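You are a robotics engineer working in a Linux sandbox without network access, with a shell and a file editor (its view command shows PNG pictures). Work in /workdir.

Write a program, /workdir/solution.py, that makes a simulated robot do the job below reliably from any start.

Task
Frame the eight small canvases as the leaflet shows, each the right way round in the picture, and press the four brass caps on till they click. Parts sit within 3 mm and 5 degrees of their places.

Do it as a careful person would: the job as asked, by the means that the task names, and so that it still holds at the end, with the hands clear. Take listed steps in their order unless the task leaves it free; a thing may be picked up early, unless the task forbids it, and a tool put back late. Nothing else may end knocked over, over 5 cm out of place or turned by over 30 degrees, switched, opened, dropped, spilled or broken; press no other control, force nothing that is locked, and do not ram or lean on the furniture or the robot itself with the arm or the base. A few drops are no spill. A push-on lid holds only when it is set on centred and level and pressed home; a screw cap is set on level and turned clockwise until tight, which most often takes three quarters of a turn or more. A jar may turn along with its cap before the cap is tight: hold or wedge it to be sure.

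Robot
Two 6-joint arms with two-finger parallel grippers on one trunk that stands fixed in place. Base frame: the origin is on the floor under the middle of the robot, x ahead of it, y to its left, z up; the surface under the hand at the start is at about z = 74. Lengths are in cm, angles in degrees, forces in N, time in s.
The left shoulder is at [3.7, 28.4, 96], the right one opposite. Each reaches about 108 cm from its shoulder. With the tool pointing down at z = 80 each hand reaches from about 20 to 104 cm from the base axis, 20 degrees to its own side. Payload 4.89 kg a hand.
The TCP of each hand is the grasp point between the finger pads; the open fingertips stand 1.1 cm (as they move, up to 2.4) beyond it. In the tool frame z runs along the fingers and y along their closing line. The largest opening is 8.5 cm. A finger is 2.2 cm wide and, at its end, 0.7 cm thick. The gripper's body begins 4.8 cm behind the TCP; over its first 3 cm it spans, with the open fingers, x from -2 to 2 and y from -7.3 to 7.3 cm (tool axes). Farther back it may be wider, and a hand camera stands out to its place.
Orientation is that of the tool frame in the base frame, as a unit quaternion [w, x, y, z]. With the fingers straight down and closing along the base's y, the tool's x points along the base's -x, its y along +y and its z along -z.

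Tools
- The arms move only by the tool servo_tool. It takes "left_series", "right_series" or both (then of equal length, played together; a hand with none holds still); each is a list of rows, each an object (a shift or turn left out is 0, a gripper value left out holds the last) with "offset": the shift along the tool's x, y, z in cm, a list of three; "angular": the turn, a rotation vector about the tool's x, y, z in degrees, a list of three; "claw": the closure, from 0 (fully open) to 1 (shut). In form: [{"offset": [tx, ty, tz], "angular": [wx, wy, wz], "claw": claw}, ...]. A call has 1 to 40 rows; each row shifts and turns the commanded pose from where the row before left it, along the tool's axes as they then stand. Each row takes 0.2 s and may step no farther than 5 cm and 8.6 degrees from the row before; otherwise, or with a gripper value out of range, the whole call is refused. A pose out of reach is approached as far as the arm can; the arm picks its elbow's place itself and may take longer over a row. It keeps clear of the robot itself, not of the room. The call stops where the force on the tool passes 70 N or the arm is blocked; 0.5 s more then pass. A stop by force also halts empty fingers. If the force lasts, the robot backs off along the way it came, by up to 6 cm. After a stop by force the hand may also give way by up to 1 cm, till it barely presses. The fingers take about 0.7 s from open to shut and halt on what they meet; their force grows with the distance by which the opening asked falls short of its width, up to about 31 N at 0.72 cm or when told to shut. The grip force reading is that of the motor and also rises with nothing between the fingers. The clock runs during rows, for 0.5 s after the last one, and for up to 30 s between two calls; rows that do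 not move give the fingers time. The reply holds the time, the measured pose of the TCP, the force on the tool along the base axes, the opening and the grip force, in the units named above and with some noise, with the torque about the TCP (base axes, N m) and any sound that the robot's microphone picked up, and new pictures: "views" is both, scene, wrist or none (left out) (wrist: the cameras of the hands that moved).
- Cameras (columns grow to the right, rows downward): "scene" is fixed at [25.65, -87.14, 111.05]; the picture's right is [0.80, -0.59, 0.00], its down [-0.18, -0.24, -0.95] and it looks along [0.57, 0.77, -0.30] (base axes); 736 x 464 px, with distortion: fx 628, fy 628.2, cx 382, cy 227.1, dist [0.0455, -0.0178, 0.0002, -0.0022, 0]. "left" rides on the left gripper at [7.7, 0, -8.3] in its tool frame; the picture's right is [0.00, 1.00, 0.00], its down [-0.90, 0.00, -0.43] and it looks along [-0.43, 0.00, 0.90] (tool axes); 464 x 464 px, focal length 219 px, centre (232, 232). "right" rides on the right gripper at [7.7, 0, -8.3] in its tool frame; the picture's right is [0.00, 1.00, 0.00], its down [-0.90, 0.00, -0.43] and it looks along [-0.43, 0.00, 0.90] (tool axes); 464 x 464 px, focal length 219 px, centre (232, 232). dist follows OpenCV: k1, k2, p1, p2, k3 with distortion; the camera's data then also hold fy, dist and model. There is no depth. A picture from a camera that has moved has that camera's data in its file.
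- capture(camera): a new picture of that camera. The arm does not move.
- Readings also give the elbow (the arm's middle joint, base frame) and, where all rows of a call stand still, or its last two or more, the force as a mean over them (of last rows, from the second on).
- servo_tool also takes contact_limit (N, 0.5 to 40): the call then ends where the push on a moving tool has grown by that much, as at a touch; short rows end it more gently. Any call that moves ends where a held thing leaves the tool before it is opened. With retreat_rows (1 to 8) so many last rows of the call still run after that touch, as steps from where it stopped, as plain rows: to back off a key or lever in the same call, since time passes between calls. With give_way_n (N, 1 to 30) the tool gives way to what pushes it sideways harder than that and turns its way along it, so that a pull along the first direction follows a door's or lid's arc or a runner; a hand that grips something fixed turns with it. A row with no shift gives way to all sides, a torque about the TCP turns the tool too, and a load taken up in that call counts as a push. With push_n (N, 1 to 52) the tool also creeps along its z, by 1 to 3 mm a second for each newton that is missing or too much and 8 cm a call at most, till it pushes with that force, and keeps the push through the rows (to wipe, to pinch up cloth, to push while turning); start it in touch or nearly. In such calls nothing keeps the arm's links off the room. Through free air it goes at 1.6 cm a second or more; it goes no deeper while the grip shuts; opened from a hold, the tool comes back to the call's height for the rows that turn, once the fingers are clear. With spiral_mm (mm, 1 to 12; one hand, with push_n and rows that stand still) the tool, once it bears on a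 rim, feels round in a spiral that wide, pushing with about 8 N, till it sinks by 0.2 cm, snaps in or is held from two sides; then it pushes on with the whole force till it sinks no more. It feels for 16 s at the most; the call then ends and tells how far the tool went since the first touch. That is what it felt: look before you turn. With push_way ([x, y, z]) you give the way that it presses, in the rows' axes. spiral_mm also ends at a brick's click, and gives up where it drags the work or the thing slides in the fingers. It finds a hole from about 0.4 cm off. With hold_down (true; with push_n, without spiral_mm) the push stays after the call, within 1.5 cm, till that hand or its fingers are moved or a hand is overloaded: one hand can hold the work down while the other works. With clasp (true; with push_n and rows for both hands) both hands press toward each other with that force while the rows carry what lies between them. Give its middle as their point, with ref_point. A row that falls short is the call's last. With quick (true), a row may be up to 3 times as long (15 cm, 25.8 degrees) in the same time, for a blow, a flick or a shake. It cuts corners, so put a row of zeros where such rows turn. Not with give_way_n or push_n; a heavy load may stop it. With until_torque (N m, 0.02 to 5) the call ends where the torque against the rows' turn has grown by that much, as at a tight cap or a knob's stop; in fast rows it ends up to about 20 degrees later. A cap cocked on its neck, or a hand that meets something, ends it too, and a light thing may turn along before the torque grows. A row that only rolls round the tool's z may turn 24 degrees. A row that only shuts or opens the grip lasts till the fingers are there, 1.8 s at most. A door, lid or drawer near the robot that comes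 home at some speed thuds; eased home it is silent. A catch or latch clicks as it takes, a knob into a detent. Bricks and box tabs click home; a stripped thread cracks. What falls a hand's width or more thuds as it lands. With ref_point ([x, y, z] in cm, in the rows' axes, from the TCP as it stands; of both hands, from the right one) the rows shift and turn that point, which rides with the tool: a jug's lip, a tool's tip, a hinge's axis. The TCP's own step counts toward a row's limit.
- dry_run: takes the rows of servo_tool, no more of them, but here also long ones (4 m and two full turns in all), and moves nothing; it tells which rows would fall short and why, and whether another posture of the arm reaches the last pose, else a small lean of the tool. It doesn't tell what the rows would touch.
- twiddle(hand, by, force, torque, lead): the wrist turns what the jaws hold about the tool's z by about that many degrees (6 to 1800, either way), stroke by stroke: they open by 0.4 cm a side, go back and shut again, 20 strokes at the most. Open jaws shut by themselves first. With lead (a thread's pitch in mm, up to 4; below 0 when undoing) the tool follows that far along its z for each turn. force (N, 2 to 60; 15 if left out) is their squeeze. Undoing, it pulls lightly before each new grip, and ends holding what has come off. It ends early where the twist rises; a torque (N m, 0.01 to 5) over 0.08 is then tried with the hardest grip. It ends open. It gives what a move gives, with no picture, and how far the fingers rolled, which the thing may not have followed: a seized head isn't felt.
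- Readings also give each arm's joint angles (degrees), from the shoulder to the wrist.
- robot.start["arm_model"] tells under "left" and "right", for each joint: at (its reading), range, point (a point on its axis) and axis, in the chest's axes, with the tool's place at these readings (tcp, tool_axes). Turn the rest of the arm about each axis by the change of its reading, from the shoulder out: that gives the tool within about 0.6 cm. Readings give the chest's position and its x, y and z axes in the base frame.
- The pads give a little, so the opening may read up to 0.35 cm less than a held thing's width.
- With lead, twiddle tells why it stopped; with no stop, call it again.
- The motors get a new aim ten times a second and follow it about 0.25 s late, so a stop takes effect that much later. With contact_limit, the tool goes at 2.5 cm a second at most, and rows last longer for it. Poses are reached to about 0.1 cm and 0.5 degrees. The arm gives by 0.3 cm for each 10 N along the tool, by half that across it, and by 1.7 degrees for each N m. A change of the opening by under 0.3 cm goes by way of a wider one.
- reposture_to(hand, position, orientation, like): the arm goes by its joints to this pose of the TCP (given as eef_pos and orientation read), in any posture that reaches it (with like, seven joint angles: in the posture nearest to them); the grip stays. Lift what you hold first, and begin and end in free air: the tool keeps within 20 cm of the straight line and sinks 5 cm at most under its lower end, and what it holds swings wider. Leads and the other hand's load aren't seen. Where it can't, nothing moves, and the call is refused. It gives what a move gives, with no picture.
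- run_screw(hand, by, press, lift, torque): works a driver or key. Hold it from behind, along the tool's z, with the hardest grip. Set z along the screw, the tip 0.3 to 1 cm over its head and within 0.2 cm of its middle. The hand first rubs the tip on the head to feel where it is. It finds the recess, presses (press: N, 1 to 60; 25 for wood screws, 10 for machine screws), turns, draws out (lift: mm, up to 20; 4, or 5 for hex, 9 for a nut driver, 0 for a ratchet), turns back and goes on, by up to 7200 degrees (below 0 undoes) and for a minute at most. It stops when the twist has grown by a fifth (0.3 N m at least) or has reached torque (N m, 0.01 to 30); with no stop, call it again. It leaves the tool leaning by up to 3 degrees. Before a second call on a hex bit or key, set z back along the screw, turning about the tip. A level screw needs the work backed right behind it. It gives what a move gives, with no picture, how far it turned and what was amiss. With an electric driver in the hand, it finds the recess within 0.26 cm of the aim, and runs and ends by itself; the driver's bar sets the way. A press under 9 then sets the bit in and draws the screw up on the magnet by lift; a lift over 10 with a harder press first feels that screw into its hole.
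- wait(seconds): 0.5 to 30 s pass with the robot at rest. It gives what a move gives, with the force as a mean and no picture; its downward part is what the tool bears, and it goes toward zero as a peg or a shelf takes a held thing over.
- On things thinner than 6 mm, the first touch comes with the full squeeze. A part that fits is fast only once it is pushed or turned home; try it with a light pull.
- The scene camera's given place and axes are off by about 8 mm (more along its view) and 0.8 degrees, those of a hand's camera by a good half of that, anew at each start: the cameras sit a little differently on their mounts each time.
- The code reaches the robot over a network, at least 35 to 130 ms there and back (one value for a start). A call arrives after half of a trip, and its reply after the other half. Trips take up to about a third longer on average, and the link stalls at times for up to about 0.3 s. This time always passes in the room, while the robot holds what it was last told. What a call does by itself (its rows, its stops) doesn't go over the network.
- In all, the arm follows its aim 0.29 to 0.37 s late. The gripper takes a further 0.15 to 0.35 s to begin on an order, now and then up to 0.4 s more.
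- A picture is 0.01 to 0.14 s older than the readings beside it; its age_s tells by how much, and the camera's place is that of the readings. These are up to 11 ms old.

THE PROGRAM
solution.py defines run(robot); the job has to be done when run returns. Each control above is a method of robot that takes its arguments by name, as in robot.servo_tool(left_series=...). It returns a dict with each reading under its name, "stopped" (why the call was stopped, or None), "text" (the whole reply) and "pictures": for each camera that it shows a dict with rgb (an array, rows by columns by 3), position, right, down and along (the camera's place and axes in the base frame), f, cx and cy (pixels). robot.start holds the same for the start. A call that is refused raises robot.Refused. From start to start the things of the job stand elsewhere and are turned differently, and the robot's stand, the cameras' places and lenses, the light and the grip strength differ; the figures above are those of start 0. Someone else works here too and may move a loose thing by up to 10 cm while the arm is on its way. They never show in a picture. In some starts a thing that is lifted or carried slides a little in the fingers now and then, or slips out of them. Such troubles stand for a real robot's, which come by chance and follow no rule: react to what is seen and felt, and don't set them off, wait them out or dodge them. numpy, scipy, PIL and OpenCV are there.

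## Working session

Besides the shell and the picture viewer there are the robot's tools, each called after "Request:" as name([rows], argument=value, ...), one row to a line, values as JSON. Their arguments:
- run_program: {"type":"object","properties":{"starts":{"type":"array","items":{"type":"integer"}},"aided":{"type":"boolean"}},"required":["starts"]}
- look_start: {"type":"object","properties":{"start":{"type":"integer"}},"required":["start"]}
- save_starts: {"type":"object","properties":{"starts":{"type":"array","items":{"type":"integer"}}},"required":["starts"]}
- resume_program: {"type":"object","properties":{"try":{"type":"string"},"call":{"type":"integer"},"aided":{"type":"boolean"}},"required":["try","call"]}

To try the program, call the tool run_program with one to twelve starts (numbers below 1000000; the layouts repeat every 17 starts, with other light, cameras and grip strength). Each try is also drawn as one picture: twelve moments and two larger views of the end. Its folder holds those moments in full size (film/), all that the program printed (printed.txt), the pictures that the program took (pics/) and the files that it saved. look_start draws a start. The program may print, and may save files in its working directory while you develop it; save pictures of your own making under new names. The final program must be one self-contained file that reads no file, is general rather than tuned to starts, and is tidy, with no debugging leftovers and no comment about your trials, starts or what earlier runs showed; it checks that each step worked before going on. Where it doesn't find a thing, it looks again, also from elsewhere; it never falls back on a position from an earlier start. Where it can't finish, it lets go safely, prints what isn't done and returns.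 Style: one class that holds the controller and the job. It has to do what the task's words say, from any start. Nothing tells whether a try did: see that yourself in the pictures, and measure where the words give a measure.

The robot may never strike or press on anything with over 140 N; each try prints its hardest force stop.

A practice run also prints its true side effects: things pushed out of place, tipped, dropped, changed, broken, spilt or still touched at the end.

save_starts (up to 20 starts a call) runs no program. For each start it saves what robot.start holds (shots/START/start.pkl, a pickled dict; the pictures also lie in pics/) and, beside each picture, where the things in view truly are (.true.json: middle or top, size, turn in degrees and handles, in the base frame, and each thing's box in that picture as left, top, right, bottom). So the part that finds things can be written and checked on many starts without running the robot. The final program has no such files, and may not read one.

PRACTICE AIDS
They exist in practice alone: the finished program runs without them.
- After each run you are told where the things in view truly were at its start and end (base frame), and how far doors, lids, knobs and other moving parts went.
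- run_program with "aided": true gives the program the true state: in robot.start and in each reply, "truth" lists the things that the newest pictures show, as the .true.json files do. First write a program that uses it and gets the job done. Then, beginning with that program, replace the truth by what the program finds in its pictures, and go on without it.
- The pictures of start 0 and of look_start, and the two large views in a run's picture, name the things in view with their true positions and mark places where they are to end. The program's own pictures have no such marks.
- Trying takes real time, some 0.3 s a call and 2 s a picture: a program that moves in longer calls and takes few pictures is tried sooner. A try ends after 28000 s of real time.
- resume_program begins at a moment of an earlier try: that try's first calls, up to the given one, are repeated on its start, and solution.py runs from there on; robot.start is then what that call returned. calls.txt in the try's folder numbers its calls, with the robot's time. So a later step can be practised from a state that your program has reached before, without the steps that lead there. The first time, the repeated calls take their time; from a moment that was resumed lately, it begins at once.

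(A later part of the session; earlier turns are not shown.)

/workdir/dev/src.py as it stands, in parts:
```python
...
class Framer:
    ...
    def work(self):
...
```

```bash
cd /workdir/dev; cat e_job.py
```

```text
    # ------------------------------------------------------------ planning

    def places(self, part):
        """The free places for a part, as poses on the board."""
        level = BOARD[2]
        if part.kind == 'canvas':
            free = [flat(*SLOTS[COLOURS.index(part.name)], level)]
        elif part.name == 'long rail':
            free = [flat(0, side * PINS[0][1], level) for side in (1, -1)]
        elif part.name == 'short rail':
            free = [flat(side * PINS[0][0], 0, level, 90) for side in (1, -1)]
        else:
            free = [flat(x, y, level + RAILS['long rail'][2]) for x, y in PINS]
        taken = [other.place for other in self.parts if other.name == part.name and other.place is not None]
        return [place for place in free if all(np.linalg.norm((place - t)[:2, 3]) > 1 for t in taken)]

    def holds(self, choices, pose, cloud=None, placing=False):
        """For each hand and style, the cheapest of these grips that works on a part at a pose."""
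        best = {}
        for hand, grip in product(SIDES, choices):
            tool = pose @ grip.tool
            cost = grip.cost / 2 + strain(self.arms[hand], tool)
            key = (hand, grip.style)
            if cost >= best.get(key, (np.inf,))[0] or (placing and grip.banked):
                continue
            if cloud is not None:
                opening = grip.width + 0.5 if placing else grip.opening
                room = self.room_for(tool, grip.width, opening, cloud)
                cost += np.inf if room < 0.1 else 0.0 if placing else 3 * max(0.9 - room, 0)
            if cost < best.get(key, (np.inf,))[0]:
                best[key] = (cost, grip)
        return best

    def plan(self, part):
        """Chooses hand and grip, and a place on the board or else a spot for a new grip."""
        cloud = self.cloud(part)
        picks = self.holds(grips(part), part.pose, cloud)
        if not picks:
            raise RuntimeError('no grip reaches it')
        if part.roll:
            return self.plan_righting(part, picks, cloud)
        settings = [(self.holds(grips(part), self.board.pose @ place, cloud, True), place)
                    for place in self.places(part)]
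        settings = [(options, place) for options, place in settings if options]
        if not settings:
            raise RuntimeError('its place is out of reach')
        direct = [(picks[key][0] + options[key][0], key, place)
                  for options, place in settings for key in options if key in picks]
        cost, key, place = min(direct, key=lambda entry: entry[0], default=(np.inf, None, None))
        first = min(picks, key=lambda way: picks[way][0])
        options = min((options for options, _ in settings), key=lambda o: min(c for c, _ in o.values()))
        if cost > picks[first][0] + min(c for c, _ in options.values()) + 4.5:
            spot = self.stopover(part, first, options, cloud)
            if spot is not None:
                return SimpleNamespace(hand=first[0], grip=picks[first][1], place=None, spot=spot)
        if key is None:
            raise RuntimeError('no way to bring it to its place')
        return SimpleNamespace(hand=key[0], grip=picks[key][1], place=place, spot=None)

    def plan_righting(self, part, picks, cloud):
        """Chooses hand and grip, and a spot for tipping the part or else for a new grip."""
        onward = {(hand, 'tipping'): (0.0, None) for hand in SIDES}
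        for way in sorted(picks, key=lambda way: (way[1] != 'tipping', picks[way][0])):
            hand, grip = way[0], picks[way][1]
            if onward.pop(way, None):
                spot = self.tipping_spot(part, self.arms[hand], grip, cloud)
            else:
                spot = self.stopover(part, way, onward, cloud) if onward else None
            if spot is not None:
                return SimpleNamespace(hand=hand, grip=grip, place=None, spot=spot)
        raise RuntimeError('there is no room to set it upright')

    def tipping_spot(self, part, arm, grip, cloud):
        """A spot where the hand can tilt across the arm's plane, which keeps the wrist off the table."""
        def effort(spot):
            tool = spot @ tipping(part) @ grip.tool
            room = self.room_for(tool, grip.width, grip.opening, cloud)
            return (strain(arm, spot @ grip.tool) + strain(arm, tool) + (np.inf if room < 1 else max(4 - room, 0))
                    + 10 * abs(tool[:2, 2] @ unit(spot[:2, 3] - arm.base[:2])))

        return self.free_spot(part, cloud, effort)

    def stopover(self, part, way, onward, cloud):
        """A free spot where a part held one way can be laid down and taken up another way."""
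        hand, style = way
        seats = grips(part)
        arriving = [grip for grip in seats if grip.style == style]
        leaving = sorted(((cost + grip.cost / 2, side, grip) for (side, kept), (cost, _) in onward.items()
                          for grip in seats if grip.style == kept), key=lambda entry: entry[0])[:12]

        def effort(spot):
            return (min(strain(self.arms[hand], spot @ grip.tool) for grip in arriving)
                    + min(rest + strain(self.arms[side], spot @ grip.tool) for rest, side, grip in leaving))

        return self.free_spot(part, cloud, effort, 360 if part.kind == 'cap' and not part.roll else 30)

    def free_spot(self, part, cloud, effort, turn=30):
        """The best pose for a part on the open table: near by, roomy and of little effort."""
        ground = np.unique(np.round(cloud * (1, 1, 0)), axis=0)
        best, lowest = None, np.inf
        for x, y, yaw in product(range(66, 92, 3), range(-54, 58, 3), range(0, 360, turn)):
            spot = flat(x, y, TABLE, yaw)
            cost = np.linalg.norm((spot - part.pose)[:2, 3]) / 40
            if cost >= lowest:
                continue
            room, margin = self.footing(part, spot, ground[(abs(ground[:, :2] - (x, y)) < 20).all(1)])
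            cost += max(4.5 - room, 0) + max(5 - margin, 0) / 2
            if min(room, margin) >= 2 and cost < lowest:
                cost += effort(spot)
                if cost < lowest:
                    best, lowest = spot, cost
        return best

    def board_station(self):
        """Where the board can slide to, so that the arms reach it best and it crowds no loose part."""
        riding = [part for part in self.others(self.board) if aloft(part)]
        ground = np.unique(np.round(self.cloud(self.board, *riding) * (2, 2, 0)) / 2, axis=0)
        start = self.board.pose
        least = min(1.0, self.footing(self.board, start, ground)[0] - 0.2)
        jobs = [(place[:3, 3], int(part.pose[1, 3] < 0), part.kind == 'rail', 1 / len(self.places(part)))
                for part in self.others(self.board) for place in self.places(part)]
        if not jobs:
            return start
        points, hands, rails, shares = (np.array(values) for values in zip(*jobs))
        shoulders = np.array([self.arms[hand].base for hand in SIDES])
        stations = []
        for dx, dy, turn in product(range(-16, 4), range(-20, 21, 2), range(-24, 25, 4)):
            pose = flat(dx, dy) @ start @ flat(yaw=turn)
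            room, margin = self.footing(self.board, pose, ground)
            if (margin > 2 and room > least) or not (dx or dy or turn):
                spans = np.linalg.norm((carried(pose, points)[:, None] - shoulders)[..., :2], axis=2)
                cost = (shares * (1 + 3 * rails)) @ np.maximum(spans[range(len(hands)), hands] - 89, 0) ** 2 / 30
                cost += rails @ np.maximum(spans.min(1) - 90.5, 0) ** 2 / 4
                cost += max(5 - margin, 0) ** 2 / 4 + 12 * max(2.7 - room, 0) ** 2
                cost += np.hypot(dx, dy) / 10 + abs(turn) / 20 + bool(dx or dy or turn)
                stations.append((cost, dx, dy, turn))
        for _, dx, dy, turn in sorted(stations):
            poses = (flat(s * dx, s * dy) @ start @ flat(yaw=s * turn) for s in np.linspace(1, 0.1, 10))
            if all(self.footing(self.board, pose, ground)[0] > least for pose in poses):
                return flat(dx, dy) @ start @ flat(yaw=turn)
        return start

    def handle(self, station):
        """The best hand, tool pose on the board and width for sliding the board to a station.

        It is held by a bare block, or by the canvas on one.
        """
        choices = []
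        for canvas, hand, yaw, lean in product(self.parts[:len(SLOTS)], SIDES, (90, 270), (0, -12, 12)):
            if canvas.place is None:
                place, width, height = self.places(canvas)[0], BLOCK[0], 0.12
            else:
                place, width, height = canvas.place, CANVAS[0], 1.05
            seat = place @ backed(pointing(0, 0, height + abs(lean) / 50, yaw, lean), fingertip(width))
            cost = sum(strain(self.arms[hand], pose @ seat) for pose in (self.board.pose, station))
            cost += abs(place[0, 3]) / 3 + abs(lean) / 12 + (hand != self.working) / 2
            choices.append((cost, hand, seat, width))
        return min(choices, key=lambda choice: choice[0])[1:]

    # ------------------------------------------------------------ handling

    def draw_board_near(self):
        """Slides the board to where it is easy to work on."""
        for _ in range(3):
            station = self.board_station()
            if np.allclose(station, self.board.pose):
                return
            hand, seat, width = self.handle(station)
            opening = width + (1.2 if width == BLOCK[0] else 0.6)
            view = self.travel(hand, backed(self.board.pose @ seat, 9), opening, True)
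            if not self.all_there(view):
                continue
            if not (self.track_board(view)
                    and self.track_board(self.move(hand, backed(self.board.pose @ seat, 2), look=True))):
                self.search(self.board)
                continue
            gripped = not self.go(hand, self.board.pose @ seat, 0.4, contact_limit=5)
            if gripped:
                self.grip(hand, 0)
                gripped = abs(self.gap(hand) - width) < 0.4
            if gripped:
                self.go(hand, station @ seat, 0.6, contact_limit=15)
                self.board.pose = levelled(self.tool(hand) @ inverse(seat), TABLE)
            self.grip(hand, opening)
            if not self.track_board(self.move(hand, backed(self.aim[hand], 11), look=True)):
                self.search(self.board)

    def all_there(self, view):
        """Searches for the things on the table that a picture should show but doesn't; True if none."""
        missing = []
        for thing in self.others():
            fit = fit_model(thing, thing.pose, [view], self.others(thing), LYING / 4, (6, 3, 2))
            if fit.seen > 30 and fit.support < 0.2 and not aloft(thing):
                thing.sure = False
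                missing.append(thing)
        for thing in missing:
            self.search(thing)
        return not missing

    def spot_again(self, part, view):
        """Finds a loose part in a new picture; True if it and its neighbours are about where they were."""
        before = part.pose
        fit = self.check(part, before, [view])
        if not fit:
            self.search(part)
            return False
        round_ = part.kind == 'cap' and part.roll != 90
        part.pose = fit.pose @ flat(yaw=round_ * (yaw_of(before) - yaw_of(fit.pose)))
        return self.all_there(view) and np.linalg.norm((fit.pose - before)[:2, 3]) < 0.8

    def pick(self, part):
        """Takes up a part, looking at it twice on the way down, and returns the plan for it."""
        for _ in range(4):
            plan = self.plan(part)
            hand, grip = plan.hand, plan.grip
            if not self.spot_again(part, self.travel(hand, backed(part.pose @ grip.tool, 9), grip.opening, True)):
                continue
            view = self.move(hand, backed(part.pose @ grip.tool, part.size[2] + 0.6), look=True)
            if self.spot_again(part, view):
                break
        else:
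            raise RuntimeError('it keeps moving')
        if part.kind == 'canvas':
            part.faces = [(np.eye(4), face_seen(view, part.pose))]
        self.grasp(part, hand, grip)
        if part.kind == 'rail' and not part.roll:
            self.gauge(self.arrive(hand, [], look=True))
        return plan

    def grasp(self, part, hand, grip):
        """Lowers the open fingers round a part and closes them on it."""
        tool = part.pose @ grip.tool
        self.move(hand, backed(tool, part.size[2]))
        if self.go(hand, tool, 0.4, contact_limit=5) and (self.tool(hand) - tool)[2, 3] > 0.45:
            raise RuntimeError('the fingers met something')
        self.grip(hand, 0)
        if not grip.width - 0.35 < self.gap(hand) < grip.opening - 0.6:
            raise RuntimeError('the fingers did not close on it')
        error = step_between(tool, self.tool(hand)) * (1, 0, 1, 0, 1, 0)
        self.held = SimpleNamespace(part=part, hand=hand, seat=inverse(grip.tool @ stepped(error)),
                                    width=grip.width, origin=part.pose, gauged=False, askew=False)
        self.clicked = False

    def rescue(self, part):
        """Lifts a rail or cap off what it fell on and lays it on the open table."""
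        picks = self.holds(deep_grips(part), part.pose, self.cloud(part))
        if not picks:
            raise RuntimeError('no grip reaches it where it fell')
        (hand, _), (_, grip) = min(picks.items(), key=lambda pick: pick[1][0])
        self.travel(hand, backed(part.pose @ grip.tool, 9), grip.opening)
        self.grasp(part, hand, grip)
        self.put_aside()
        part.sure = False

    def carry(self, goal):
        """Lifts the held part clear of the pins and brings it over a pose; returns that pose.

        An upright rail or cap is turned whichever way suits the arm. A cap, which can roll, goes slowly.
        """
        held, arm = self.held, self.arms[self.held.hand]
        cloud = self.cloud(held.part)
        turns = [0] if held.part.roll else {'canvas': [0], 'rail': [0, 180], 'cap': range(0, 360, 5)}[held.part.kind]

        def cost(pose):
            tool = pose @ inverse(held.seat)
            spare, _, spin = posture(arm, tool)
            return (min(strain(arm, tool), 50 - spare) + abs(spin - posture(arm, self.aim[held.hand])[2]) / 400
                    + 30 * max(0.2 - self.room_for(tool, held.width, held.width + 0.5, cloud), 0))

        goal = min((goal @ flat(yaw=turn) for turn in turns), key=cost)
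        height = TABLE + PIN_TOP + (4 if held.askew else 1.5 if held.part.kind == 'cap' else 0.8)
        lowest = carried(held.part.pose, slab(held.part.size))[:, 2].min()
        self.move(held.hand, raised(self.aim[held.hand], max(height - lowest, 0)), pace=1.5)
        self.travel(held.hand, raised(goal, height - goal[2, 3]) @ inverse(held.seat),
                    pace=2.5 if held.part.kind == 'cap' else 4.5)
        return goal

    def gauge(self, view):
< truncated lines 280-292 >
...   else:
            slack = GRIPPED[part.kind]
            if part.kind == 'rail' and held.gauged:
                x, _, z = np.radians(carried(inverse(held.seat), (0, 0, 1.8)))
                slack = np.vstack([np.diag(slack * (1, 1, 0.1, 1, 1, 1)), 4 * np.array([-z, 0, x, 0, 1, 0])])
            firm = fit_model(part, start, [view], self.others(part), slack, (12, 8, 4, 3, 2, 2))
            slid = fit_model(part, start, [view], self.others(part), SLID[part.kind], (20, 14, 10, 6, 4, 2, 2))
            fit = slid if slid.support > firm.support + 0.15 else firm
            held.askew = fit.seen > 30 and fit.support < 0.25
        if fit.support > 0.6:
            held.seat, held.gauged = inverse(view.tool) @ fit.pose, True
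            part.pose = fit.pose

    def let_go(self):
        """Opens the fingers, backs off and returns a picture from there."""
        held, self.held = self.held, None
        self.grip(held.hand, min(max(held.width, self.gap(held.hand)) + 0.4, OPEN))
        self.move(held.hand, backed(self.aim[held.hand], 2.5), pace=1.2)
        return self.move(held.hand, backed(self.aim[held.hand], 8), look=True)

    def lay_down(self, spot):
        held = self.held
        spot = self.carry(spot)
        self.gauge(self.move(held.hand, raised(spot, 1.5) @ inverse(held.seat), look=True))
        self.move(held.hand, raised(spot, 1.0) @ inverse(held.seat))
        self.go(held.hand, raised(spot, -0.6) @ inverse(held.seat), 0.15, contact_limit=2.5)
        self.let_go()
        held.part.pose = spot

    def tip_over(self, spot):
        """Sets the held part down on its edge and lets it settle on its next side."""
        hand, part = self.held.hand, self.held.part
        tool = self.carry(spot) @ tipping(part) @ inverse(self.held.seat)
        self.move(hand, raised(tool, 3))
        self.move(hand, raised(tool, 1))
        self.go(hand, raised(tool, -0.6), 0.15, contact_limit=2.5)
        self.let_go()
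        part.pose, part.sure = spot, False

    def line_up(self, goal):
        """Brings the held part to a pose close by, and again with a small swing if it lands askew."""
        held = self.held
        tool = goal @ inverse(held.seat)
        self.move(held.hand, tool)
        for _ in range(6):
            if np.radians(abs(step_between(goal, held.part.pose)[5])) * held.part.size[0] < 0.06:
                return
            self.arrive(held.hand, [raised(tool, 0.12) @ flat(yaw=0.7), tool])

    def take_aim(self, place, height):
        """Measures the held part and the board in one picture; False if the board has moved.

        A rail or cap is held a little to one side for it, where it hides no edge, but over the table.
        """
        held = self.held
        pose = raised(self.board.pose @ place, height)
        outward = self.board.pose[:3, :2] @ unit(place[:2, 3])
        asides = [flat(*(out * outward)) @ pose for out in (3.5, 2.5, -3.5) if held.part.kind != 'canvas']
        pose = next((aside for aside in asides if self.table_margin(aside[None, :3, 3]) > 2.5
                     and posture(self.arms[held.hand], aside @ inverse(held.seat))[0] > 0.3), pose)
        view = self.move(held.hand, pose @ inverse(held.seat), look=True)
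        self.gauge(view)
        if held.askew:
            raise RuntimeError('it sits askew in the fingers')
        return self.track_board(view)

    def fit(self, place):
        """Brings the held part over its place, lines it up by sight and lowers it home by feel."""
        held = self.held
        hand, part = held.hand, held.part
        place = inverse(self.board.pose) @ self.carry(self.board.pose @ place)
        entry = BLOCK[2] if part.kind == 'canvas' else PIN_TOP - place[2, 3] - part.low[0, 2]
        hover = entry + 0.8 + part.low[0, 2]
        seat = {'canvas': self.seat_canvas, 'rail': self.seat_rail, 'cap': self.seat_cap}[part.kind]
        for attempt in range(5):
            if not self.take_aim(place, hover):
                self.search(self.board)
                place = inverse(self.board.pose) @ self.carry(self.board.pose @ place)
                if posture(self.arms[hand], raised(self.board.pose @ place, hover) @ inverse(held.seat))[0] < 0.2:
                    raise RuntimeError('its place is now out of reach')
                self.take_aim(place, hover)
            radius, angle = 0.08 * np.sqrt(max(attempt - 1, 0)), 2.4 * attempt
            goal = flat(radius * np.cos(angle), radius * np.sin(angle)) @ self.board.pose @ place
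            self.move(hand, raised(goal, hover) @ inverse(held.seat))
            self.line_up(raised(goal, entry + 0.4))
            if seat(goal @ inverse(held.seat), entry):
                return place
            self.move(hand, raised(self.aim[hand], goal[2, 3] + hover - part.pose[2, 3]), pace=0.5)
        raise RuntimeError('it would not go home')

    def set_down(self, tool):
        """Lowers the hand till it touches; True if that is at the given pose."""
        hand = self.held.hand
        self.go(hand, raised(tool, -0.5), 0.2, contact_limit=5)
        return self.tool(hand)[2, 3] - tool[2, 3] < 0.45

    def seat_canvas(self, tool, entry):
        return not self.go(self.held.hand, raised(tool, entry - 0.5), 0.09, contact_limit=4) and self.set_down(tool)

    def step_past(self, tool, level):
        """Steps a rail down past a level. If it comes to rest there, tells the twist on the hand."""
        hand = self.held.hand
        for depth in np.linspace(-0.1, 0.5, 5):
            self.move(hand, raised(tool, level - depth))
            twist = self.reading[f'{hand}_torque'] @ tool[:3, 1]
            if abs(twist) > 0.19 or self.reading[f'{hand}_wrist_force'][2] > 3.5:
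                return twist
        return None

    def seat_rail(self, tool, entry):
        """Lowers a rail over its pins, keeping it to the outside, where the laps have most room.

        A short rail that still rests on a shoulder is lifted and moved away from that end.
        """
        hand, part = self.held.hand, self.held.part
        outward = unit((part.pose - self.board.pose)[:3, 3] * (1, 1, 0))
        if self.step_past(tool, entry) is not None:
            return False
        if part.name == 'long rail':
            return self.set_down(tool) and not self.go(hand, flat(*(0.15 * outward)) @ self.aim[hand])
        shoulder, shift = part.low[0, 2], 0.1 * outward
        for _ in range(4):
            self.arrive(hand, [raised(tool, shoulder + 0.3), raised(flat(*shift) @ tool, shoulder + 0.3)])
            tool = flat(*shift) @ tool
            twist = self.step_past(tool, shoulder)
            if twist is None:
                return self.set_down(tool)
            shift = 0.1 * np.cross(tool[:3, 1], (0, 0, 1)) * np.clip(twist / 0.19, -1, 1) + 0.05 * outward
        return False

    def seat_cap(self, tool, entry):
        """Sets a cap over its pin, feeling round if it lands on the tip, and presses it down."""
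        hand = self.held.hand

        def threaded():
            return (self.tool(hand) - tool)[2, 3] < entry - 0.3

        self.go(hand, raised(tool, entry - 0.55), 0.08, contact_limit=4)
        if not threaded():
            self.servo(hand, [], still=2, push_n=9, spiral_mm=4, push_way=(-tool[2, :3]).tolist())
        if not threaded():
            return False
        return self.clicked or self.go(hand, raised(self.tool(hand), -2.5), 0.08, contact_limit=20) or self.clicked

    def press_cap(self, cap, place):
        """Presses a cap that sits on its pin home from above, with the shut fingertips."""
        options = self.holds(grips(cap), self.board.pose @ place, self.cloud(cap), True)
        if not options:
            raise RuntimeError('its place is out of reach')
        (hand, _), (_, grip) = min(options.items(), key=lambda option: option[1][0])
        axes = (self.board.pose @ place @ grip.tool)[:3, :3]
        tip = (-np.clip(axes[2, 0] / 0.2, -0.9, 0.9), 0, fingertip(0))
        for force in (22, 35):
            tool = framed(carried(self.board.pose @ place, (0, 0, CAP[2])) - axes @ tip, axes)
            self.travel(hand, backed(raised(tool, 2), 7), 0)
            self.move(hand, raised(tool, 2))
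            self.go(hand, raised(tool, -2), 0.15, contact_limit=force)
            self.move(hand, raised(tool, 2))
            self.track_board(self.move(hand, backed(raised(tool, 2), 7), OPEN, True))
            if self.clicked:
                return
        raise RuntimeError('it did not click')

    def verify(self, part, place, view):
        """Where on the board a part that was let go is seen, if that is its place."""
        for again in (False, True):
            if again:
                view = self.overlook(view.hand, *part.pose[:2, 3], 20)
            self.track_board(view)
            if part.kind == 'cap' and self.clicked:
                return place
            fit = fit_model(part, self.board.pose @ place, [view], self.others(part), SEATED, (6, 4, 2, 2),
                            brush_terms if part.kind == 'canvas' else edge_terms)
            error = step_between(self.board.pose @ place, fit.pose)
            if fit.support > 0.5 and abs(error[:2]).max() < 0.5 and abs(error[5]) < 4:
                return place @ stepped(np.clip(error, -PLAY, PLAY))
        raise RuntimeError('it is not in its place')

    def place_under(self, part):
        """The free place in which a part lies already, or None."""
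        points = slab(part.size * (0, 0, 0) if part.kind == 'cap' else part.size)
        for place, turn in product(self.places(part), (0, 180) if part.kind == 'rail' else (0,)):
            apart = carried(part.pose, points) - carried(self.board.pose @ place @ flat(yaw=turn), points)
            if (abs(apart) < (0.5, 0.5, 0.8 if part.kind == 'cap' else 0.5)).all():
                return place
        return None

    def bring(self, part):
        """Takes one part to its place, or to a spot from which it can go there."""
        place = None if part.roll else self.place_under(part)
        if place is None:
            if part.kind != 'canvas' and aloft(part):
                self.rescue(part)
                return
            self.clear_the_way(part)
            plan = self.pick(part)
            if plan.spot is not None:
                (self.tip_over if plan.grip.style == 'tipping' else self.lay_down)(plan.spot)
                return
            place = self.fit(plan.place)
            place = self.verify(part, place, self.let_go())
        if part.kind == 'cap' and not self.clicked:
            self.press_cap(part, place)
        part.place, self.clicked = place, False
        self.board = new_board(self.board.pose, [other for other in self.parts if other.place is not None])

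    def clear_the_way(self, part):
        """Moves the board if it is hard to reach or crowds the part, and then a neighbour that does."""
        def open_grips(*without):
            return [grip for _, grip in self.holds(grips(part), part.pose, self.cloud(part, *without)).values()]

        costs = [cost for place in self.places(part)
                 for cost, _ in self.holds(grips(part), self.board.pose @ place, placing=True).values()]
        if (min(costs, default=np.inf) > 1.5 and not part.roll) or all(grip.banked for grip in open_grips()):
            self.draw_board_near()
        if not open_grips():
            neighbours = sorted(self.others(part, self.board),
                                key=lambda other: self.footing(part, part.pose, carried(other.pose, other.skin)))
            if neighbours and open_grips(*neighbours[:2]):
                self.pick(next((other for other in neighbours[:2] if open_grips(other)), neighbours[0]))
                self.put_aside()

    def put_aside(self):
        """Lays the held part on a free spot near by, or else back where it was."""
        held = self.held
        spot = self.free_spot(held.part, self.cloud(held.part),
                              lambda spot: strain(self.arms[held.hand], spot @ inverse(held.seat)))
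        self.lay_down(held.origin if spot is None else spot)

    def put_straight_down(self):
        hand, part = self.held.hand, self.held.part
        self.go(hand, raised(self.aim[hand], TABLE - 0.6 - part.pose[2, 3]), 0.2, contact_limit=2.5)
        self.let_go()

    def back_off(self):
        hand = self.working
        if hand and self.aim[hand][2, 3] < TABLE + 11:
            self.grip(hand, max(self.gap(hand), 1) + 0.8)
            self.rise(hand)

    # ------------------------------------------------------------ the job

    def attempt(self, name, step, *arguments):
        """Runs a step and tells if it went through; if not, says why."""
        try:
            step(*arguments)
        except (RuntimeError, ValueError, self.robot.Refused) as trouble:
            print(f'{name}: {trouble}')
            return False
        return True

    def recover(self):
        """After a failed step, lays down what the hand holds and draws it back from the table."""
        for step in (self.put_aside, self.put_aside, self.put_straight_down):
            if self.held:
                self.attempt('laying down', step)
        if not self.held:
            self.attempt('backing off', self.back_off)

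    def next_part(self):
        """A part that has gone astray, or else the next in the leaflet's order, unless it is given up.

        Of like parts, one that lies on the board goes first and one that gave trouble last.
        """
        waiting = [part for part in self.parts if part.place is None]
        hopeful = [part for part in waiting if part.troubles < PATIENCE]
        astray = [part for part in hopeful if part.pose is not None and not part.sure]
        return min(astray or [part for part in hopeful if part.name == waiting[0].name],
                   key=lambda part: (not aloft(part), part.troubles), default=None)

    def assemble(self):
        for _ in range(PATIENCE * len(self.parts)):
            part = self.next_part()
            if part is None or self.held:
                return
            if not part.sure:
                if not self.attempt(part.name, self.search, part):
                    part.troubles, part.pose = part.troubles + PATIENCE / 2, None
                    self.recover()
            elif not self.attempt(part.name, self.bring, part):
                part.troubles, part.sure = part.troubles + 1, False
                self.recover()

    def work(self):
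        if any(self.attempt('survey', self.take_stock) for _ in range(2)):
            if not self.attempt('board', self.draw_board_near):
                self.recover()
            self.assemble()
        self.attempt('parking', self.park, self.working or 'left')
        missing = [part.name for part in self.parts if part.place is None]
        print('Not fitted: ' + ', '.join(missing) if missing else 'The picture is framed and all four caps clicked.')


def run(robot):
    Framer(robot).work()
```

```bash
cd /workdir/dev; sed -n 276,296p e_job.py; cat dbg.py stub.py mk.sh ed.py sum.sh; cat exp_raildrop.py
```

```text
                    pace=2.5 if held.part.kind == 'cap' else 4.5)
        return goal

    def gauge(self, view):
        """Measures how the held part sits in the fingers, between whose pads it may have slid.

        Once a rail has been measured, what is likely to change is its tilt about the pads.
        """
        held = self.held
        part, start = held.part, view.tool @ held.seat
        if part.kind == 'canvas':
            across = abs(held.seat[1, :3]) > 0.5
            sliding = np.r_[~across, across]
            fit = fit_model(part, start, [view], [], np.where(sliding, (0.6, 0.6, 0.6, 6, 6, 6), 0.2),
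                            (12, 6, 3, 2), brush_terms)
            fit.pose = start @ stepped(step_between(start, fit.pose) * sliding)
        else:
            slack = GRIPPED[part.kind]
            if part.kind == 'rail' and held.gauged:
                x, _, z = np.radians(carried(inverse(held.seat), (0, 0, 1.8)))
                slack = np.vstack([np.diag(slack * (1, 1, 0.1, 1, 1, 1)), 4 * np.array([-z, 0, x, 0, 1, 0])])
"""dev wrapper: logs what the Framer does"""
import os; os.environ['OMP_NUM_THREADS']='1'; os.environ['OPENBLAS_NUM_THREADS']='1'
import sys,pickle,time,traceback,copy
import src
from src import *
def tilt_of(pose): return np.degrees(np.arccos(np.clip(pose[2, 2], -1, 1)))
def P(T):
    if T is None: return 'None'
    return '(%.2f %.2f %.2f y%.2f t%.1f)'%(*T[:3,3],yaw_of(T),tilt_of(T))
def V(v): return '['+' '.join(('%.2f'%x).replace('-0.00','0').replace('0.00','0').replace('0.','.') if abs(x)<10 else '%.1f'%x for x in v)+']'
class Dbg(Framer):
    def __init__(s,robot):
        s.f=open('log.txt','w',buffering=1); s.n=0; s.nv=0; s.views=[]; s.depth=0; s.t0=time.time()
        super().__init__(robot)
        me=s
        def w(thing,start,*a,**k):
            r=fit_model(thing,start,*a,**k)
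            if me.loud and not(r.support>.85 and abs(step_between(start,r.pose)[:3]).max()<.08 and abs(step_between(start,r.pose)[3:]).max()<.3): me.log('    fit','brush' if len(a)>4 and a[4] is brush_terms else '',thing.name,'v%d'%a[0][0].id,'r%d'%thing.roll,'sup %.2f'%r.support,'n',r.seen,'d',V(step_between(start,r.pose)))
            return r
        src.fit_model=w
        s.loud=False
    def log(s,*a): print('%4.0f #%d'%(s.reading['t'],s.n),*a,file=s.f)
    def truth(s,part):
        T=[t for t in s.reading.get('truth') or [] if t['name'].split()[0]==part.name.split()[0] or (part.name=='cap' and 'cap' in t['name']) or (part.name=='board' and 'board' in t['name'])]
        if not T or part.pose is None: return ''
        t=min(T,key=lambda t:np.hypot(*(np.array(t['centre'][:2])-part.pose[:2,3]))); return 'TRUE %s z%.1f y%s t%s'%(t['centre'][:2],t['foot_top_z'][0],t['yaw'],t['tilt'])
    def servo(s,hand,poses,gap=None,still=0,**k):
        s.n+=(len(poses)+still+39)//40
        try: return super().servo(hand,poses,gap,still,**k)
        except RuntimeError as e:
            s.log('  servo raised',e,s.reading['stopped'],'gap',s.gap(hand)); raise
        finally:
            L=s.reading
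            extra=[l[:330] for l in L['text'].split('\n') if l and not l.startswith(('t:','left_','right_','chest','left joints','right joints','truth'))]
            err=step_between(poses[-1],s.tool(hand)) if poses else np.zeros(6)
            if ('contact_limit' in k and s.held) or 'push_n' in k or extra or abs(err[:3]).max()>.5 or gap==0 or abs(err[3:]).max()>1:
                s.log('  servo',*['%s%s'%(a[0],b) for a,b in k.items() if a not in('views','push_way')],'left %.2f'%(s.tool(hand)[2,3]-poses[-1][2,3]) if poses else '','err',V(err),'F',V(L.get(hand+'_mean force',L[hand+'_wrist_force'])),'T',V(L[hand+'_torque']),'gap',s.gap(hand),*['TOUCH' if 'as much as' in e else e.replace('the commanded pose is now the measured one','').replace('tool went since the first touch','went').replace('it sank and bears again, or is held from two sides','sank') for e in extra])
    def view(s,hand,pic):
        v=super().view(hand,pic); v.id=s.nv; s.nv+=1
        d={k:x for k,x in vars(v).items() if k not in('image','clear')}; d.update(rgb=np.array(pic['rgb']),white=s.white[hand],call=s.n,truth=s.reading.get('truth'),things=[(t.name,t.pose,t.place) for t in [s.board]+s.parts],rolls=[t.roll for t in [s.board]+s.parts],held=s.held and (s.parts.index(s.held.part) if False else [i for i,p in enumerate(s.parts) if p is s.held.part][0],s.held.seat,s.held.part.faces))
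        os.makedirs('views',exist_ok=True); pickle.dump(d,open('views/%03d.pkl'%v.id,'wb'))
        return v
    def state(s): return {k:v for k,v in vars(s).items() if k in('mount','white','working','held','table','standing','board','parts','aim','arms')}
    def calibrate(s,h):
        r=super().calibrate(h); s.log('calib',h,r,V(step_between(np.eye(4),s.mount[h])),P(s.board.pose),s.truth(s.board)); return r
    def take_stock(s):
        super().take_stock(); s.log('stock; standing',len(s.standing),'missing',[p.name for p in s.parts if p.pose is None]); s.loud=True
        pickle.dump(s.state(),open('stock.pkl','wb'))
    def board_station(s):
        r=super().board_station(); s.log('station',P(s.board.pose),'->',P(r)); return r
    def plan(s,part):
        t=time.time(); r=super().plan(part); s.log('plan',part.name,P(part.pose),r.hand,r.grip.style,'place',P(r.place),'spot',P(r.spot),'%.1fs'%(time.time()-t)); return r
    def search(s,t,*a):
        s.log('SEARCH',t.name,P(t.pose),s.truth(t)); r=super().search(t,*a); s.log('found',t.name,'roll',t.roll,P(t.pose),s.truth(t)); return r
    def find(s,thing,views,starts,fallen=False):
        s.rank={}; loud,s.loud=s.loud,False
        r=super().find(thing,views,starts,fallen); s.loud=loud
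        if fallen: s.log('  rank',thing.name,'v%d'%views[0].id,r,*['%s:%.2f'%kv for kv in sorted(s.rank.items(),key=lambda kv:-kv[1])[:4]])
        return r
    def check(s,thing,start,views,slack=LYING):
        r=super().check(thing,start,views,slack)
        if r and hasattr(s,'rank') and (slack is LYING or r.pose[2,3]>TABLE+.6):
            k='r%d%s%s'%(thing.roll,'/%d'%(round(yaw_of(r.pose)/45)*45%360) if thing.roll==90 else '','^' if r.pose[2,3]>TABLE+.3 else ''); s.rank[k]=max(s.rank.get(k,0),r.support)
        return r
    def grasp(s,part,hand,grip):
        if grip.style=='deep': s.log('RESCUE',part.name,hand,'cost %.1f'%grip.cost,P(part.pose),s.truth(part))
        return super().grasp(part,hand,grip)
    def let_go(s,*a,**k):
        p=s.held.part; s.log('let go',P(inverse(s.board.pose)@p.pose)); r=super().let_go(*a,**k); s.log('released',p.name,P(p.pose),s.truth(p),'board',P(s.board.pose)); return r
    def attempt(s,name,step,*a):
        s.log('=====',name); pickle.dump(s.state(),open('state_%d.pkl'%s.n,'wb'))
        def st(*a):
            try: step(*a)
            except Exception as e: s.log('TROUBLE',repr(e)); raise
        return super().attempt(name,st,*a)
    def seat_rail(s,tool,entry):
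        s.steps=[]; r=super().seat_rail(tool,entry); s.log('  rail',r,' '.join(s.steps)); s.steps=None; return r
    def move(s,hand,goal,*a,**k):
        r=super().move(hand,goal,*a,**k)
        if getattr(s,'steps',None) is not None: s.steps.append('%.2f:%.2f/%.1f'%(s.held.part.pose[2,3]-TABLE-BOARD[2],s.reading[hand+'_torque']@goal[:3,1],s.reading[hand+'_wrist_force'][2]))
        return r
    def gauge(s,v):
        b=s.held.seat; super().gauge(v); d=step_between(b,s.held.seat)
        if abs(d[:3]).max()>.1 or abs(d[3:]).max()>.7: s.log('  GAUGE',V(d),P(s.held.part.pose),s.truth(s.held.part))
def run(robot):
    d=Dbg(robot)
    try:
        import exp; getattr(exp,'go',lambda d:d.work())(d)
    except Exception: d.log(traceback.format_exc()); print(traceback.format_exc()[-200:])
    d.log('END real %.0fs cpu %.0fs'%(time.time()-d.t0,time.process_time()))
import sys; sys.path.insert(0,'/workdir/dev')
from dbg import run
cd /workdir/dev && cat a_head.py b_geo.py c_vis.py $(ls d_*.py e_*.py f_*.py g_*.py 2>/dev/null) > src.py
import sys
def rep(f,a,b,n=1):
    s=open('/workdir/dev/'+f).read()
    assert s.count(a)==n,(f,s.count(a),a[:70])
    open('/workdir/dev/'+f,'w').write(s.replace(a,b))
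def between(f,a,b,new):
    s=open('/workdir/dev/'+f).read()
    assert s.count(a)==1,(f,s.count(a),a)
    i=s.index(a); j=s.index(b,i+1) if b else len(s)
    open('/workdir/dev/'+f,'w').write(s[:i]+new+s[j:])
#!/bin/sh
# short digest of run logs
for d in /workdir/runs/$1_start${2:-*}; do echo "## $d"; grep -E 'TROUBLE|RESCUE|GIVEUP|DROP|MARGIN|SEARCH|found|GAUGE|rail False|station|stock|Traceback|END|heard: [^s]|left the|out of reach|spot \(|calib . False|Error' $d/log.txt | sed 's/ err \[[^]]*\]//; s/ t0.0//g; s/ 74.00//g' | cut -c1-${3:-200}; done
from src import *
from dbg import P
import src,time
def go(d):
    rng=np.random.default_rng(int(abs(d.reading['left_eef_pos'][0]*1000+d.reading['right_eef_pos'][1]*77)))
    count={}; fit=d.fit; arrive=d.arrive
    def arr(hand,poses,*a,**k):
        if d.held and poses:
            m=min(d.table_margin((p@d.held.seat)[None,:3,3]) for p in poses)
            if m<2.5: d.log('  MARGIN %.1f'%m,d.held.part.name,len(poses))
        return arrive(hand,poses,*a,**k)
    d.arrive=arr
    def f(place):
        held=d.held; part=held.part; n=count.get(id(part),0)
        if n>={'canvas':0,'rail':1,'cap':0}[part.kind]: return fit(place)
        count[id(part)]=n+1
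        goal=d.carry(d.board.pose@place)
        if part.kind!='rail':
            for _ in range(50):
                p=(d.board.pose@flat(rng.uniform(-13,13),rng.uniform(-9.5,9.5)))[:2,3]
                to=flat(*(p-goal[:2,3]))@d.aim[held.hand]
                if posture(d.arms[held.hand],to)[0]>1: break
        else:
            s=rng.uniform(0.1,0.9); v=(held.origin-goal)[:2,3]
            if abs(carried(inverse(d.board.pose),goal[:3,3]+np.r_[unit(v)*3,0])[:2]/(15,11)).max()>1: v=(d.board.pose-goal)[:2,3]*1.6
            to=flat(*(s*v))@d.aim[held.hand]@flat(yaw=rng.uniform(-25,25))
        d.travel(held.hand,to)
        d.held=None; d.log('DROP',part.name,P(inverse(d.board.pose)@part.pose))
        d.servo(held.hand,[flat(*rng.normal(0,1,2))@to,to],held.width+1.2,still=3); d.grip(held.hand,0)
        part.pose=levelled(part.pose,TABLE); part.troubles=-1
        raise RuntimeError('test drop')
    d.fit=f
    nxt=d.next_part
    def np_():
        p=nxt()
        if (p and p.kind=='cap' and p.sure) or time.time()-d.t0>2500 or (p and p.troubles>3): return None
        if p is not None and p.kind=='cap' and p.troubles>1:
            d.log('GIVEUP cap'); d.parts=[q for q in d.parts if q is not p]; return np_()
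        return p
    d.next_part=np_
    src.SURVEYS=SURVEYS[:1]
    d.work()
```

```bash
cd /workdir; cat runs/033_start68/printed.txt runs/033_start69/printed.txt; wc -l runs/033_start68/calls.txt runs/033_start69/calls.txt; sed -n 190,200p runs/033_start68/calls.txt | cut -c1-300; nproc
```

```text
green: it slipped out of the fingers
long rail: it would not go home
long rail: it slipped out of the fingers
Not fitted: long rail, short rail, short rail, cap, cap, cap, cap
cap: it slipped out of the fingers
cap: it is nowhere to be seen
cap: it is nowhere to be seen
Not fitted: cap
 1156 runs/033_start68/calls.txt
  468 runs/033_start69/calls.txt
 1624 total
190 431.6 s servo_tool
191 432.5 s servo_tool
192 433.5 s servo_tool
193 434.4 s servo_tool
194 435.4 s servo_tool
195 436.4 s servo_tool
196 438.2 s servo_tool
197 439.9 s servo_tool
198 441.5 s servo_tool
199 443.1 s servo_tool
200 444.1 s servo_tool
2
```

View /workdir/runs/033_start69/film.png

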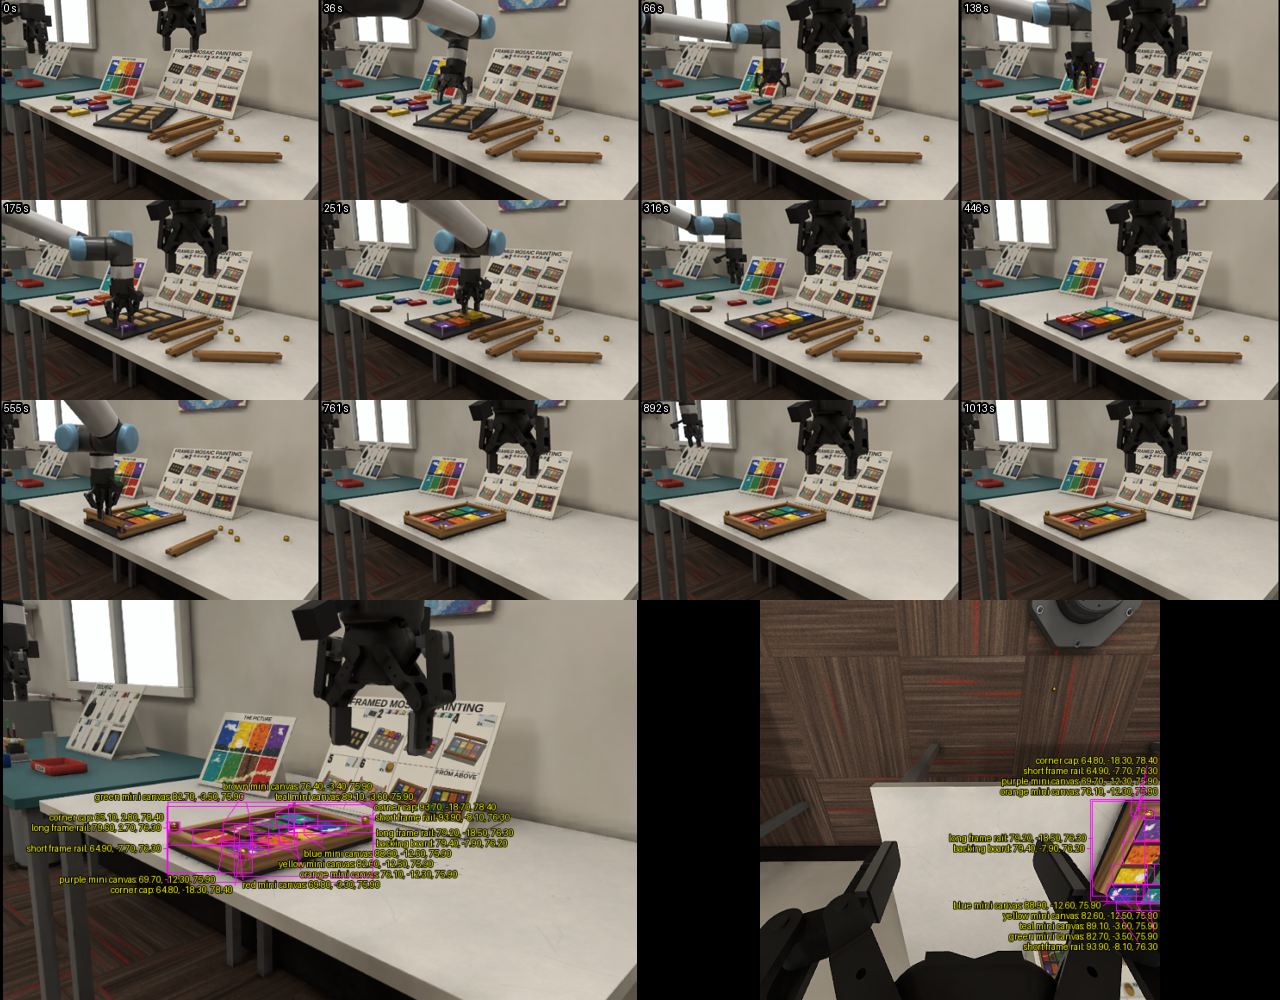

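```bash
cd /workdir; cat > dev/exp.py <<'EOF'
from src import *
import time
def go(d):
    nxt=d.next_part; cnt={}
    def np_():
        p=nxt()
        if p is not None:
            cnt[id(p)]=cnt.get(id(p),0)+1
            if cnt[id(p)]>12: return None
        return p
    d.next_part=np_
    d.work()
EOF
cp dev/stub.py solution.py; awk 'NR>1{d=$2-p; if(d>6||NR>170&&NR<345&&d>3)printf "%s:%s(+%.0f) ",$1,$2,d} {p=$2}' runs/033_start68/calls.txt | cut -c1-2500; echo; echo; awk 'NR>1{d=$2-p; if(NR>300)printf "%s:%.0f(+%.0f) ",$1,$2,d} {p=$2}' runs/033_start69/calls.txt | cut -c1-2500
```

```text
28:106.8(+36) 35:126.6(+8) 50:160.7(+7) 147:348.8(+7) 179:411.9(+5) 180:415.1(+3) 206:452.8(+4) 211:463.0(+4) 218:475.9(+3) 290:569.1(+4) 291:572.5(+3) 294:607.8(+32) 309:639.8(+8) 324:668.7(+7) 339:697.5(+7) 354:727.2(+7) 369:756.2(+7) 384:810.8(+32) 399:841.5(+8) 414:871.8(+8) 429:926.4(+32) 444:956.0(+7) 459:984.8(+7) 474:1014.7(+7) 489:1068.8(+32) 504:1098.3(+7) 519:1130.1(+10) 534:1180.1(+26) 549:1209.8(+7) 564:1239.3(+6) 579:1268.4(+7) 594:1296.8(+7) 609:1325.2(+6) 624:1354.4(+7) 639:1395.3(+18) 654:1425.7(+8) 669:1455.0(+7) 684:1486.4(+8) 699:1517.3(+8) 714:1547.4(+8) 729:1579.3(+8) 744:1611.3(+9) 759:1642.5(+8) 774:1673.9(+9) 789:1705.2(+8) 804:1736.3(+8) 819:1768.5(+9) 834:1799.4(+8) 844:1846.0(+32) 859:1899.4(+32) 874:1953.7(+32) 889:2008.0(+32) 904:2062.8(+32) 919:2116.5(+32) 934:2170.8(+32) 949:2225.0(+32) 964:2278.7(+32) 979:2332.8(+32) 994:2386.8(+32) 1009:2441.6(+32) 1024:2495.5(+32) 1039:2550.4(+32) 1054:2604.9(+32) 1069:2647.1(+19) 1084:2677.9(+8) 1099:2708.0(+8) 1114:2762.5(+32) 1129:2793.7(+8) 1144:2824.4(+9) 


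301:606(+1) 302:607(+1) 303:610(+2) 304:611(+2) 305:613(+2) 306:614(+1) 307:615(+1) 308:616(+1) 309:617(+1) 310:618(+1) 311:619(+1) 312:620(+1) 313:621(+1) 314:622(+1) 315:623(+1) 316:624(+1) 317:625(+1) 318:627(+2) 319:628(+1) 320:630(+1) 321:631(+2) 322:637(+6) 323:639(+2) 324:640(+1) 325:642(+2) 326:643(+1) 327:645(+2) 328:650(+5) 329:652(+2) 330:653(+2) 331:654(+1) 332:658(+3) 333:662(+5) 334:664(+1) 335:665(+1) 336:667(+2) 337:673(+6) 338:675(+2) 339:676(+1) 340:678(+2) 341:679(+1) 342:681(+2) 343:686(+5) 344:688(+2) 345:689(+2) 346:690(+1) 347:693(+3) 348:699(+6) 349:700(+1) 350:702(+1) 351:703(+2) 352:708(+5) 353:710(+2) 354:711(+1) 355:713(+2) 356:714(+2) 357:716(+2) 358:718(+2) 359:720(+2) 360:722(+2) 361:722(+1) 362:725(+3) 363:731(+6) 364:733(+2) 365:734(+1) 366:736(+2) 367:740(+4) 368:742(+2) 369:743(+1) 370:745(+2) 371:746(+2) 372:748(+2) 373:750(+2) 374:751(+1) 375:753(+2) 376:755(+2) 377:757(+2) 378:761(+4) 379:764(+3) 380:766(+2) 381:767(+2) 382:769(+2) 383:771(+2) 384:775(+4) 385:777(+2) 386:779(+2) 387:781(+2) 388:783(+2) 389:785(+2) 390:791(+6) 391:793(+2) 392:794(+2) 393:803(+8) 394:805(+2) 395:806(+2) 396:814(+8) 397:816(+2) 398:818(+2) 399:824(+6) 400:828(+4) 401:830(+2) 402:831(+2) 403:833(+2) 404:835(+2) 405:839(+4) 406:842(+3) 407:844(+2) 408:846(+3) 409:848(+2) 410:850(+2) 411:858(+8) 412:860(+2) 413:863(+3) 414:864(+2) 415:866(+2) 416:868(+2) 417:871(+3) 418:873(+2) 419:875(+2) 420:878(+3) 421:879(+2) 422:881(+2) 423:889(+8) 424:891(+2) 425:893(+2) 426:895(+2) 427:897(+2) 428:899(+2) 429:902(+3) 430:905(+3) 431:907(+2) 432:909(+2) 433:910(+2) 434:912(+2) 435:918(+6) 436:920(+2) 437:922(+2) 438:930(+9) 439:933(+3) 440:935(+2) 441:942(+7) 442:944(+2) 443:946(+2) 444:952(+6) 445:955(+3) 446:957(+2) 447:959(+3) 448:961(+2) 449:963(+2) 450:967(+4) 451:970(+3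) 452:972(+2) 453:973(+2) 454:975(+2) 455:977(+2) 456:984(+7) 457:986(+2) 458:988(+2) 459:991(+3) 460:992(+2) 461:994(+2) 462:997(+3) 463:999(+2) 464:1001(+2) 465:1003(+2) 466:1005(+2) 467:1006(+2) 468:1013(+7) 
```

Request:
run_program(starts=[68,69], aided=true)

```text
start 68: the program ran to its end; ended at 663 s after 331 calls; force stops 0; side effects: none; picture: runs/034_start68/film.png
truly, at the start (base frame, cm): backing board middle [81.3, -1.7, 76.2], turned -88.0 degrees; blue mini canvas middle [76.7, 50.5, 74.8], turned -102.0 degrees; yellow mini canvas middle [70.0, 21.1, 74.8], turned -154.0 degrees; orange mini canvas middle [92.0, 33.7, 74.8], turned 83.0 degrees; purple mini canvas middle [82.1, 18.7, 74.8], turned 86.0 degrees; teal mini canvas middle [93.6, 23.0, 74.8], turned -74.0 degrees; green mini canvas middle [66.3, 50.7, 74.8], turned -116.0 degrees; brown mini canvas middle [77.9, 41.0, 74.8], turned -63.0 degrees; red mini canvas middle [81.2, 30.7, 74.8], turned -99.0 degrees; long frame rail middle [82.0, -22.1, 75.2], turned 2.0 degrees; long frame rail middle [80.8, -28.0, 75.2], turned -1.0 degrees; short frame rail middle [77.5, -35.0, 75.2], turned -5.0 degrees; short frame rail middle [73.4, -46.7, 75.2], turned -141.0 degrees; corner cap middle [92.7, -31.9, 74.8], turned -74.0 degrees; corner cap middle [88.1, -42.2, 74.8], turned -53.0 degrees; corner cap middle [109.0, -34.3, 74.8], turned 73.0 degrees
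truly, at the end (base frame, cm): backing board middle [76.5, -1.9, 76.2], turned -91.0 degrees; blue mini canvas middle [81.1, 7.6, 75.9], turned -91.0 degrees; yellow mini canvas middle [80.9, 1.1, 75.9], turned -91.0 degrees; orange mini canvas middle [80.9, -5.2, 75.9], turned -91.0 degrees; purple mini canvas middle [80.8, -11.6, 75.9], turned -91.0 degrees; teal mini canvas middle [72.2, 7.8, 75.9], turned -91.0 degrees; green mini canvas middle [72.2, 1.3, 75.9], turned -91.0 degrees; brown mini canvas middle [72.0, -5.1, 75.9], turned -91.0 degrees; red mini canvas middle [71.8, -11.4, 75.9], turned -91.0 degrees; long frame rail middle [65.9, -1.7, 76.3], turned 89.0 degrees; long frame rail middle [87.1, -2.2, 76.3], turned 89.0 degrees; short frame rail middle [76.1, -16.4, 76.3], turned -1.0 degrees; short frame rail middle [76.7, 12.6, 76.3], turned 179.0 degrees; corner cap middle [66.2, 12.7, 78.4], turned -41.0 degrees; corner cap middle [65.7, -16.2, 78.4], turned -8.0 degrees; corner cap middle [87.3, 12.3, 78.4], turned 118.0 degrees
The picture is framed and all four caps clicked.

start 69: the program ran to its end; ended at 680 s after 345 calls; force stops 0; side effects: none; picture: runs/034_start69/film.png
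truly, at the start (base frame, cm): backing board middle [84.3, -4.0, 76.2], turned -154.0 degrees; blue mini canvas middle [80.8, 34.4, 74.8], turned -95.0 degrees; yellow mini canvas middle [69.5, 17.5, 74.8], turned 87.0 degrees; orange mini canvas middle [92.7, 35.4, 74.8], turned -88.0 degrees; purple mini canvas middle [79.5, 18.5, 74.8], turned 78.0 degrees; teal mini canvas middle [94.3, 20.8, 74.8], turned -89.0 degrees; green mini canvas middle [78.6, 47.7, 74.8], turned -159.0 degrees; brown mini canvas middle [66.8, 27.1, 74.8], turned 49.0 degrees; red mini canvas middle [84.1, 27.0, 74.8], turned -97.0 degrees; long frame rail middle [86.4, -24.6, 75.2], turned -1.0 degrees; long frame rail middle [87.5, -29.6, 75.2], turned -3.0 degrees; short frame rail middle [76.7, -37.7, 75.2], turned 2.0 degrees; short frame rail middle [77.3, -51.5, 75.2], turned -47.0 degrees; corner cap middle [95.2, -35.1, 74.8], turned -80.0 degrees; corner cap middle [90.2, -44.4, 74.8], turned 52.0 degrees; corner cap middle [94.6, -39.5, 74.8], turned -7.0 degrees
truly, at the end (base frame, cm): backing board middle [79.4, -7.8, 76.2], turned -180.0 degrees; blue mini canvas middle [89.0, -12.3, 75.9], turned -180.0 degrees; yellow mini canvas middle [82.6, -12.3, 75.9], turned -180.0 degrees; orange mini canvas middle [76.2, -12.2, 75.9], turned -180.0 degrees; purple mini canvas middle [69.7, -12.4, 75.9], turned -180.0 degrees; teal mini canvas middle [89.0, -3.3, 75.9], turned -180.0 degrees; green mini canvas middle [82.5, -3.3, 75.9], turned -180.0 degrees; brown mini canvas middle [76.1, -3.5, 75.9], turned -179.0 degrees; red mini canvas middle [69.7, -3.5, 75.9], turned -180.0 degrees; long frame rail middle [79.3, -18.4, 76.3], turned 0.0 degrees; long frame rail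 middle [79.2, 2.8, 76.3], turned 0.0 degrees; short frame rail middle [93.9, -7.8, 76.3], turned 90.0 degrees; short frame rail middle [64.9, -7.9, 76.3], turned 90.0 degrees; corner cap middle [93.8, 2.8, 78.4], turned -80.0 degrees; corner cap middle [64.8, 2.6, 78.3], turned 98.0 degrees; corner cap middle [93.9, -18.3, 78.4], turned -4.0 degrees
The picture is framed and all four caps clicked.
```

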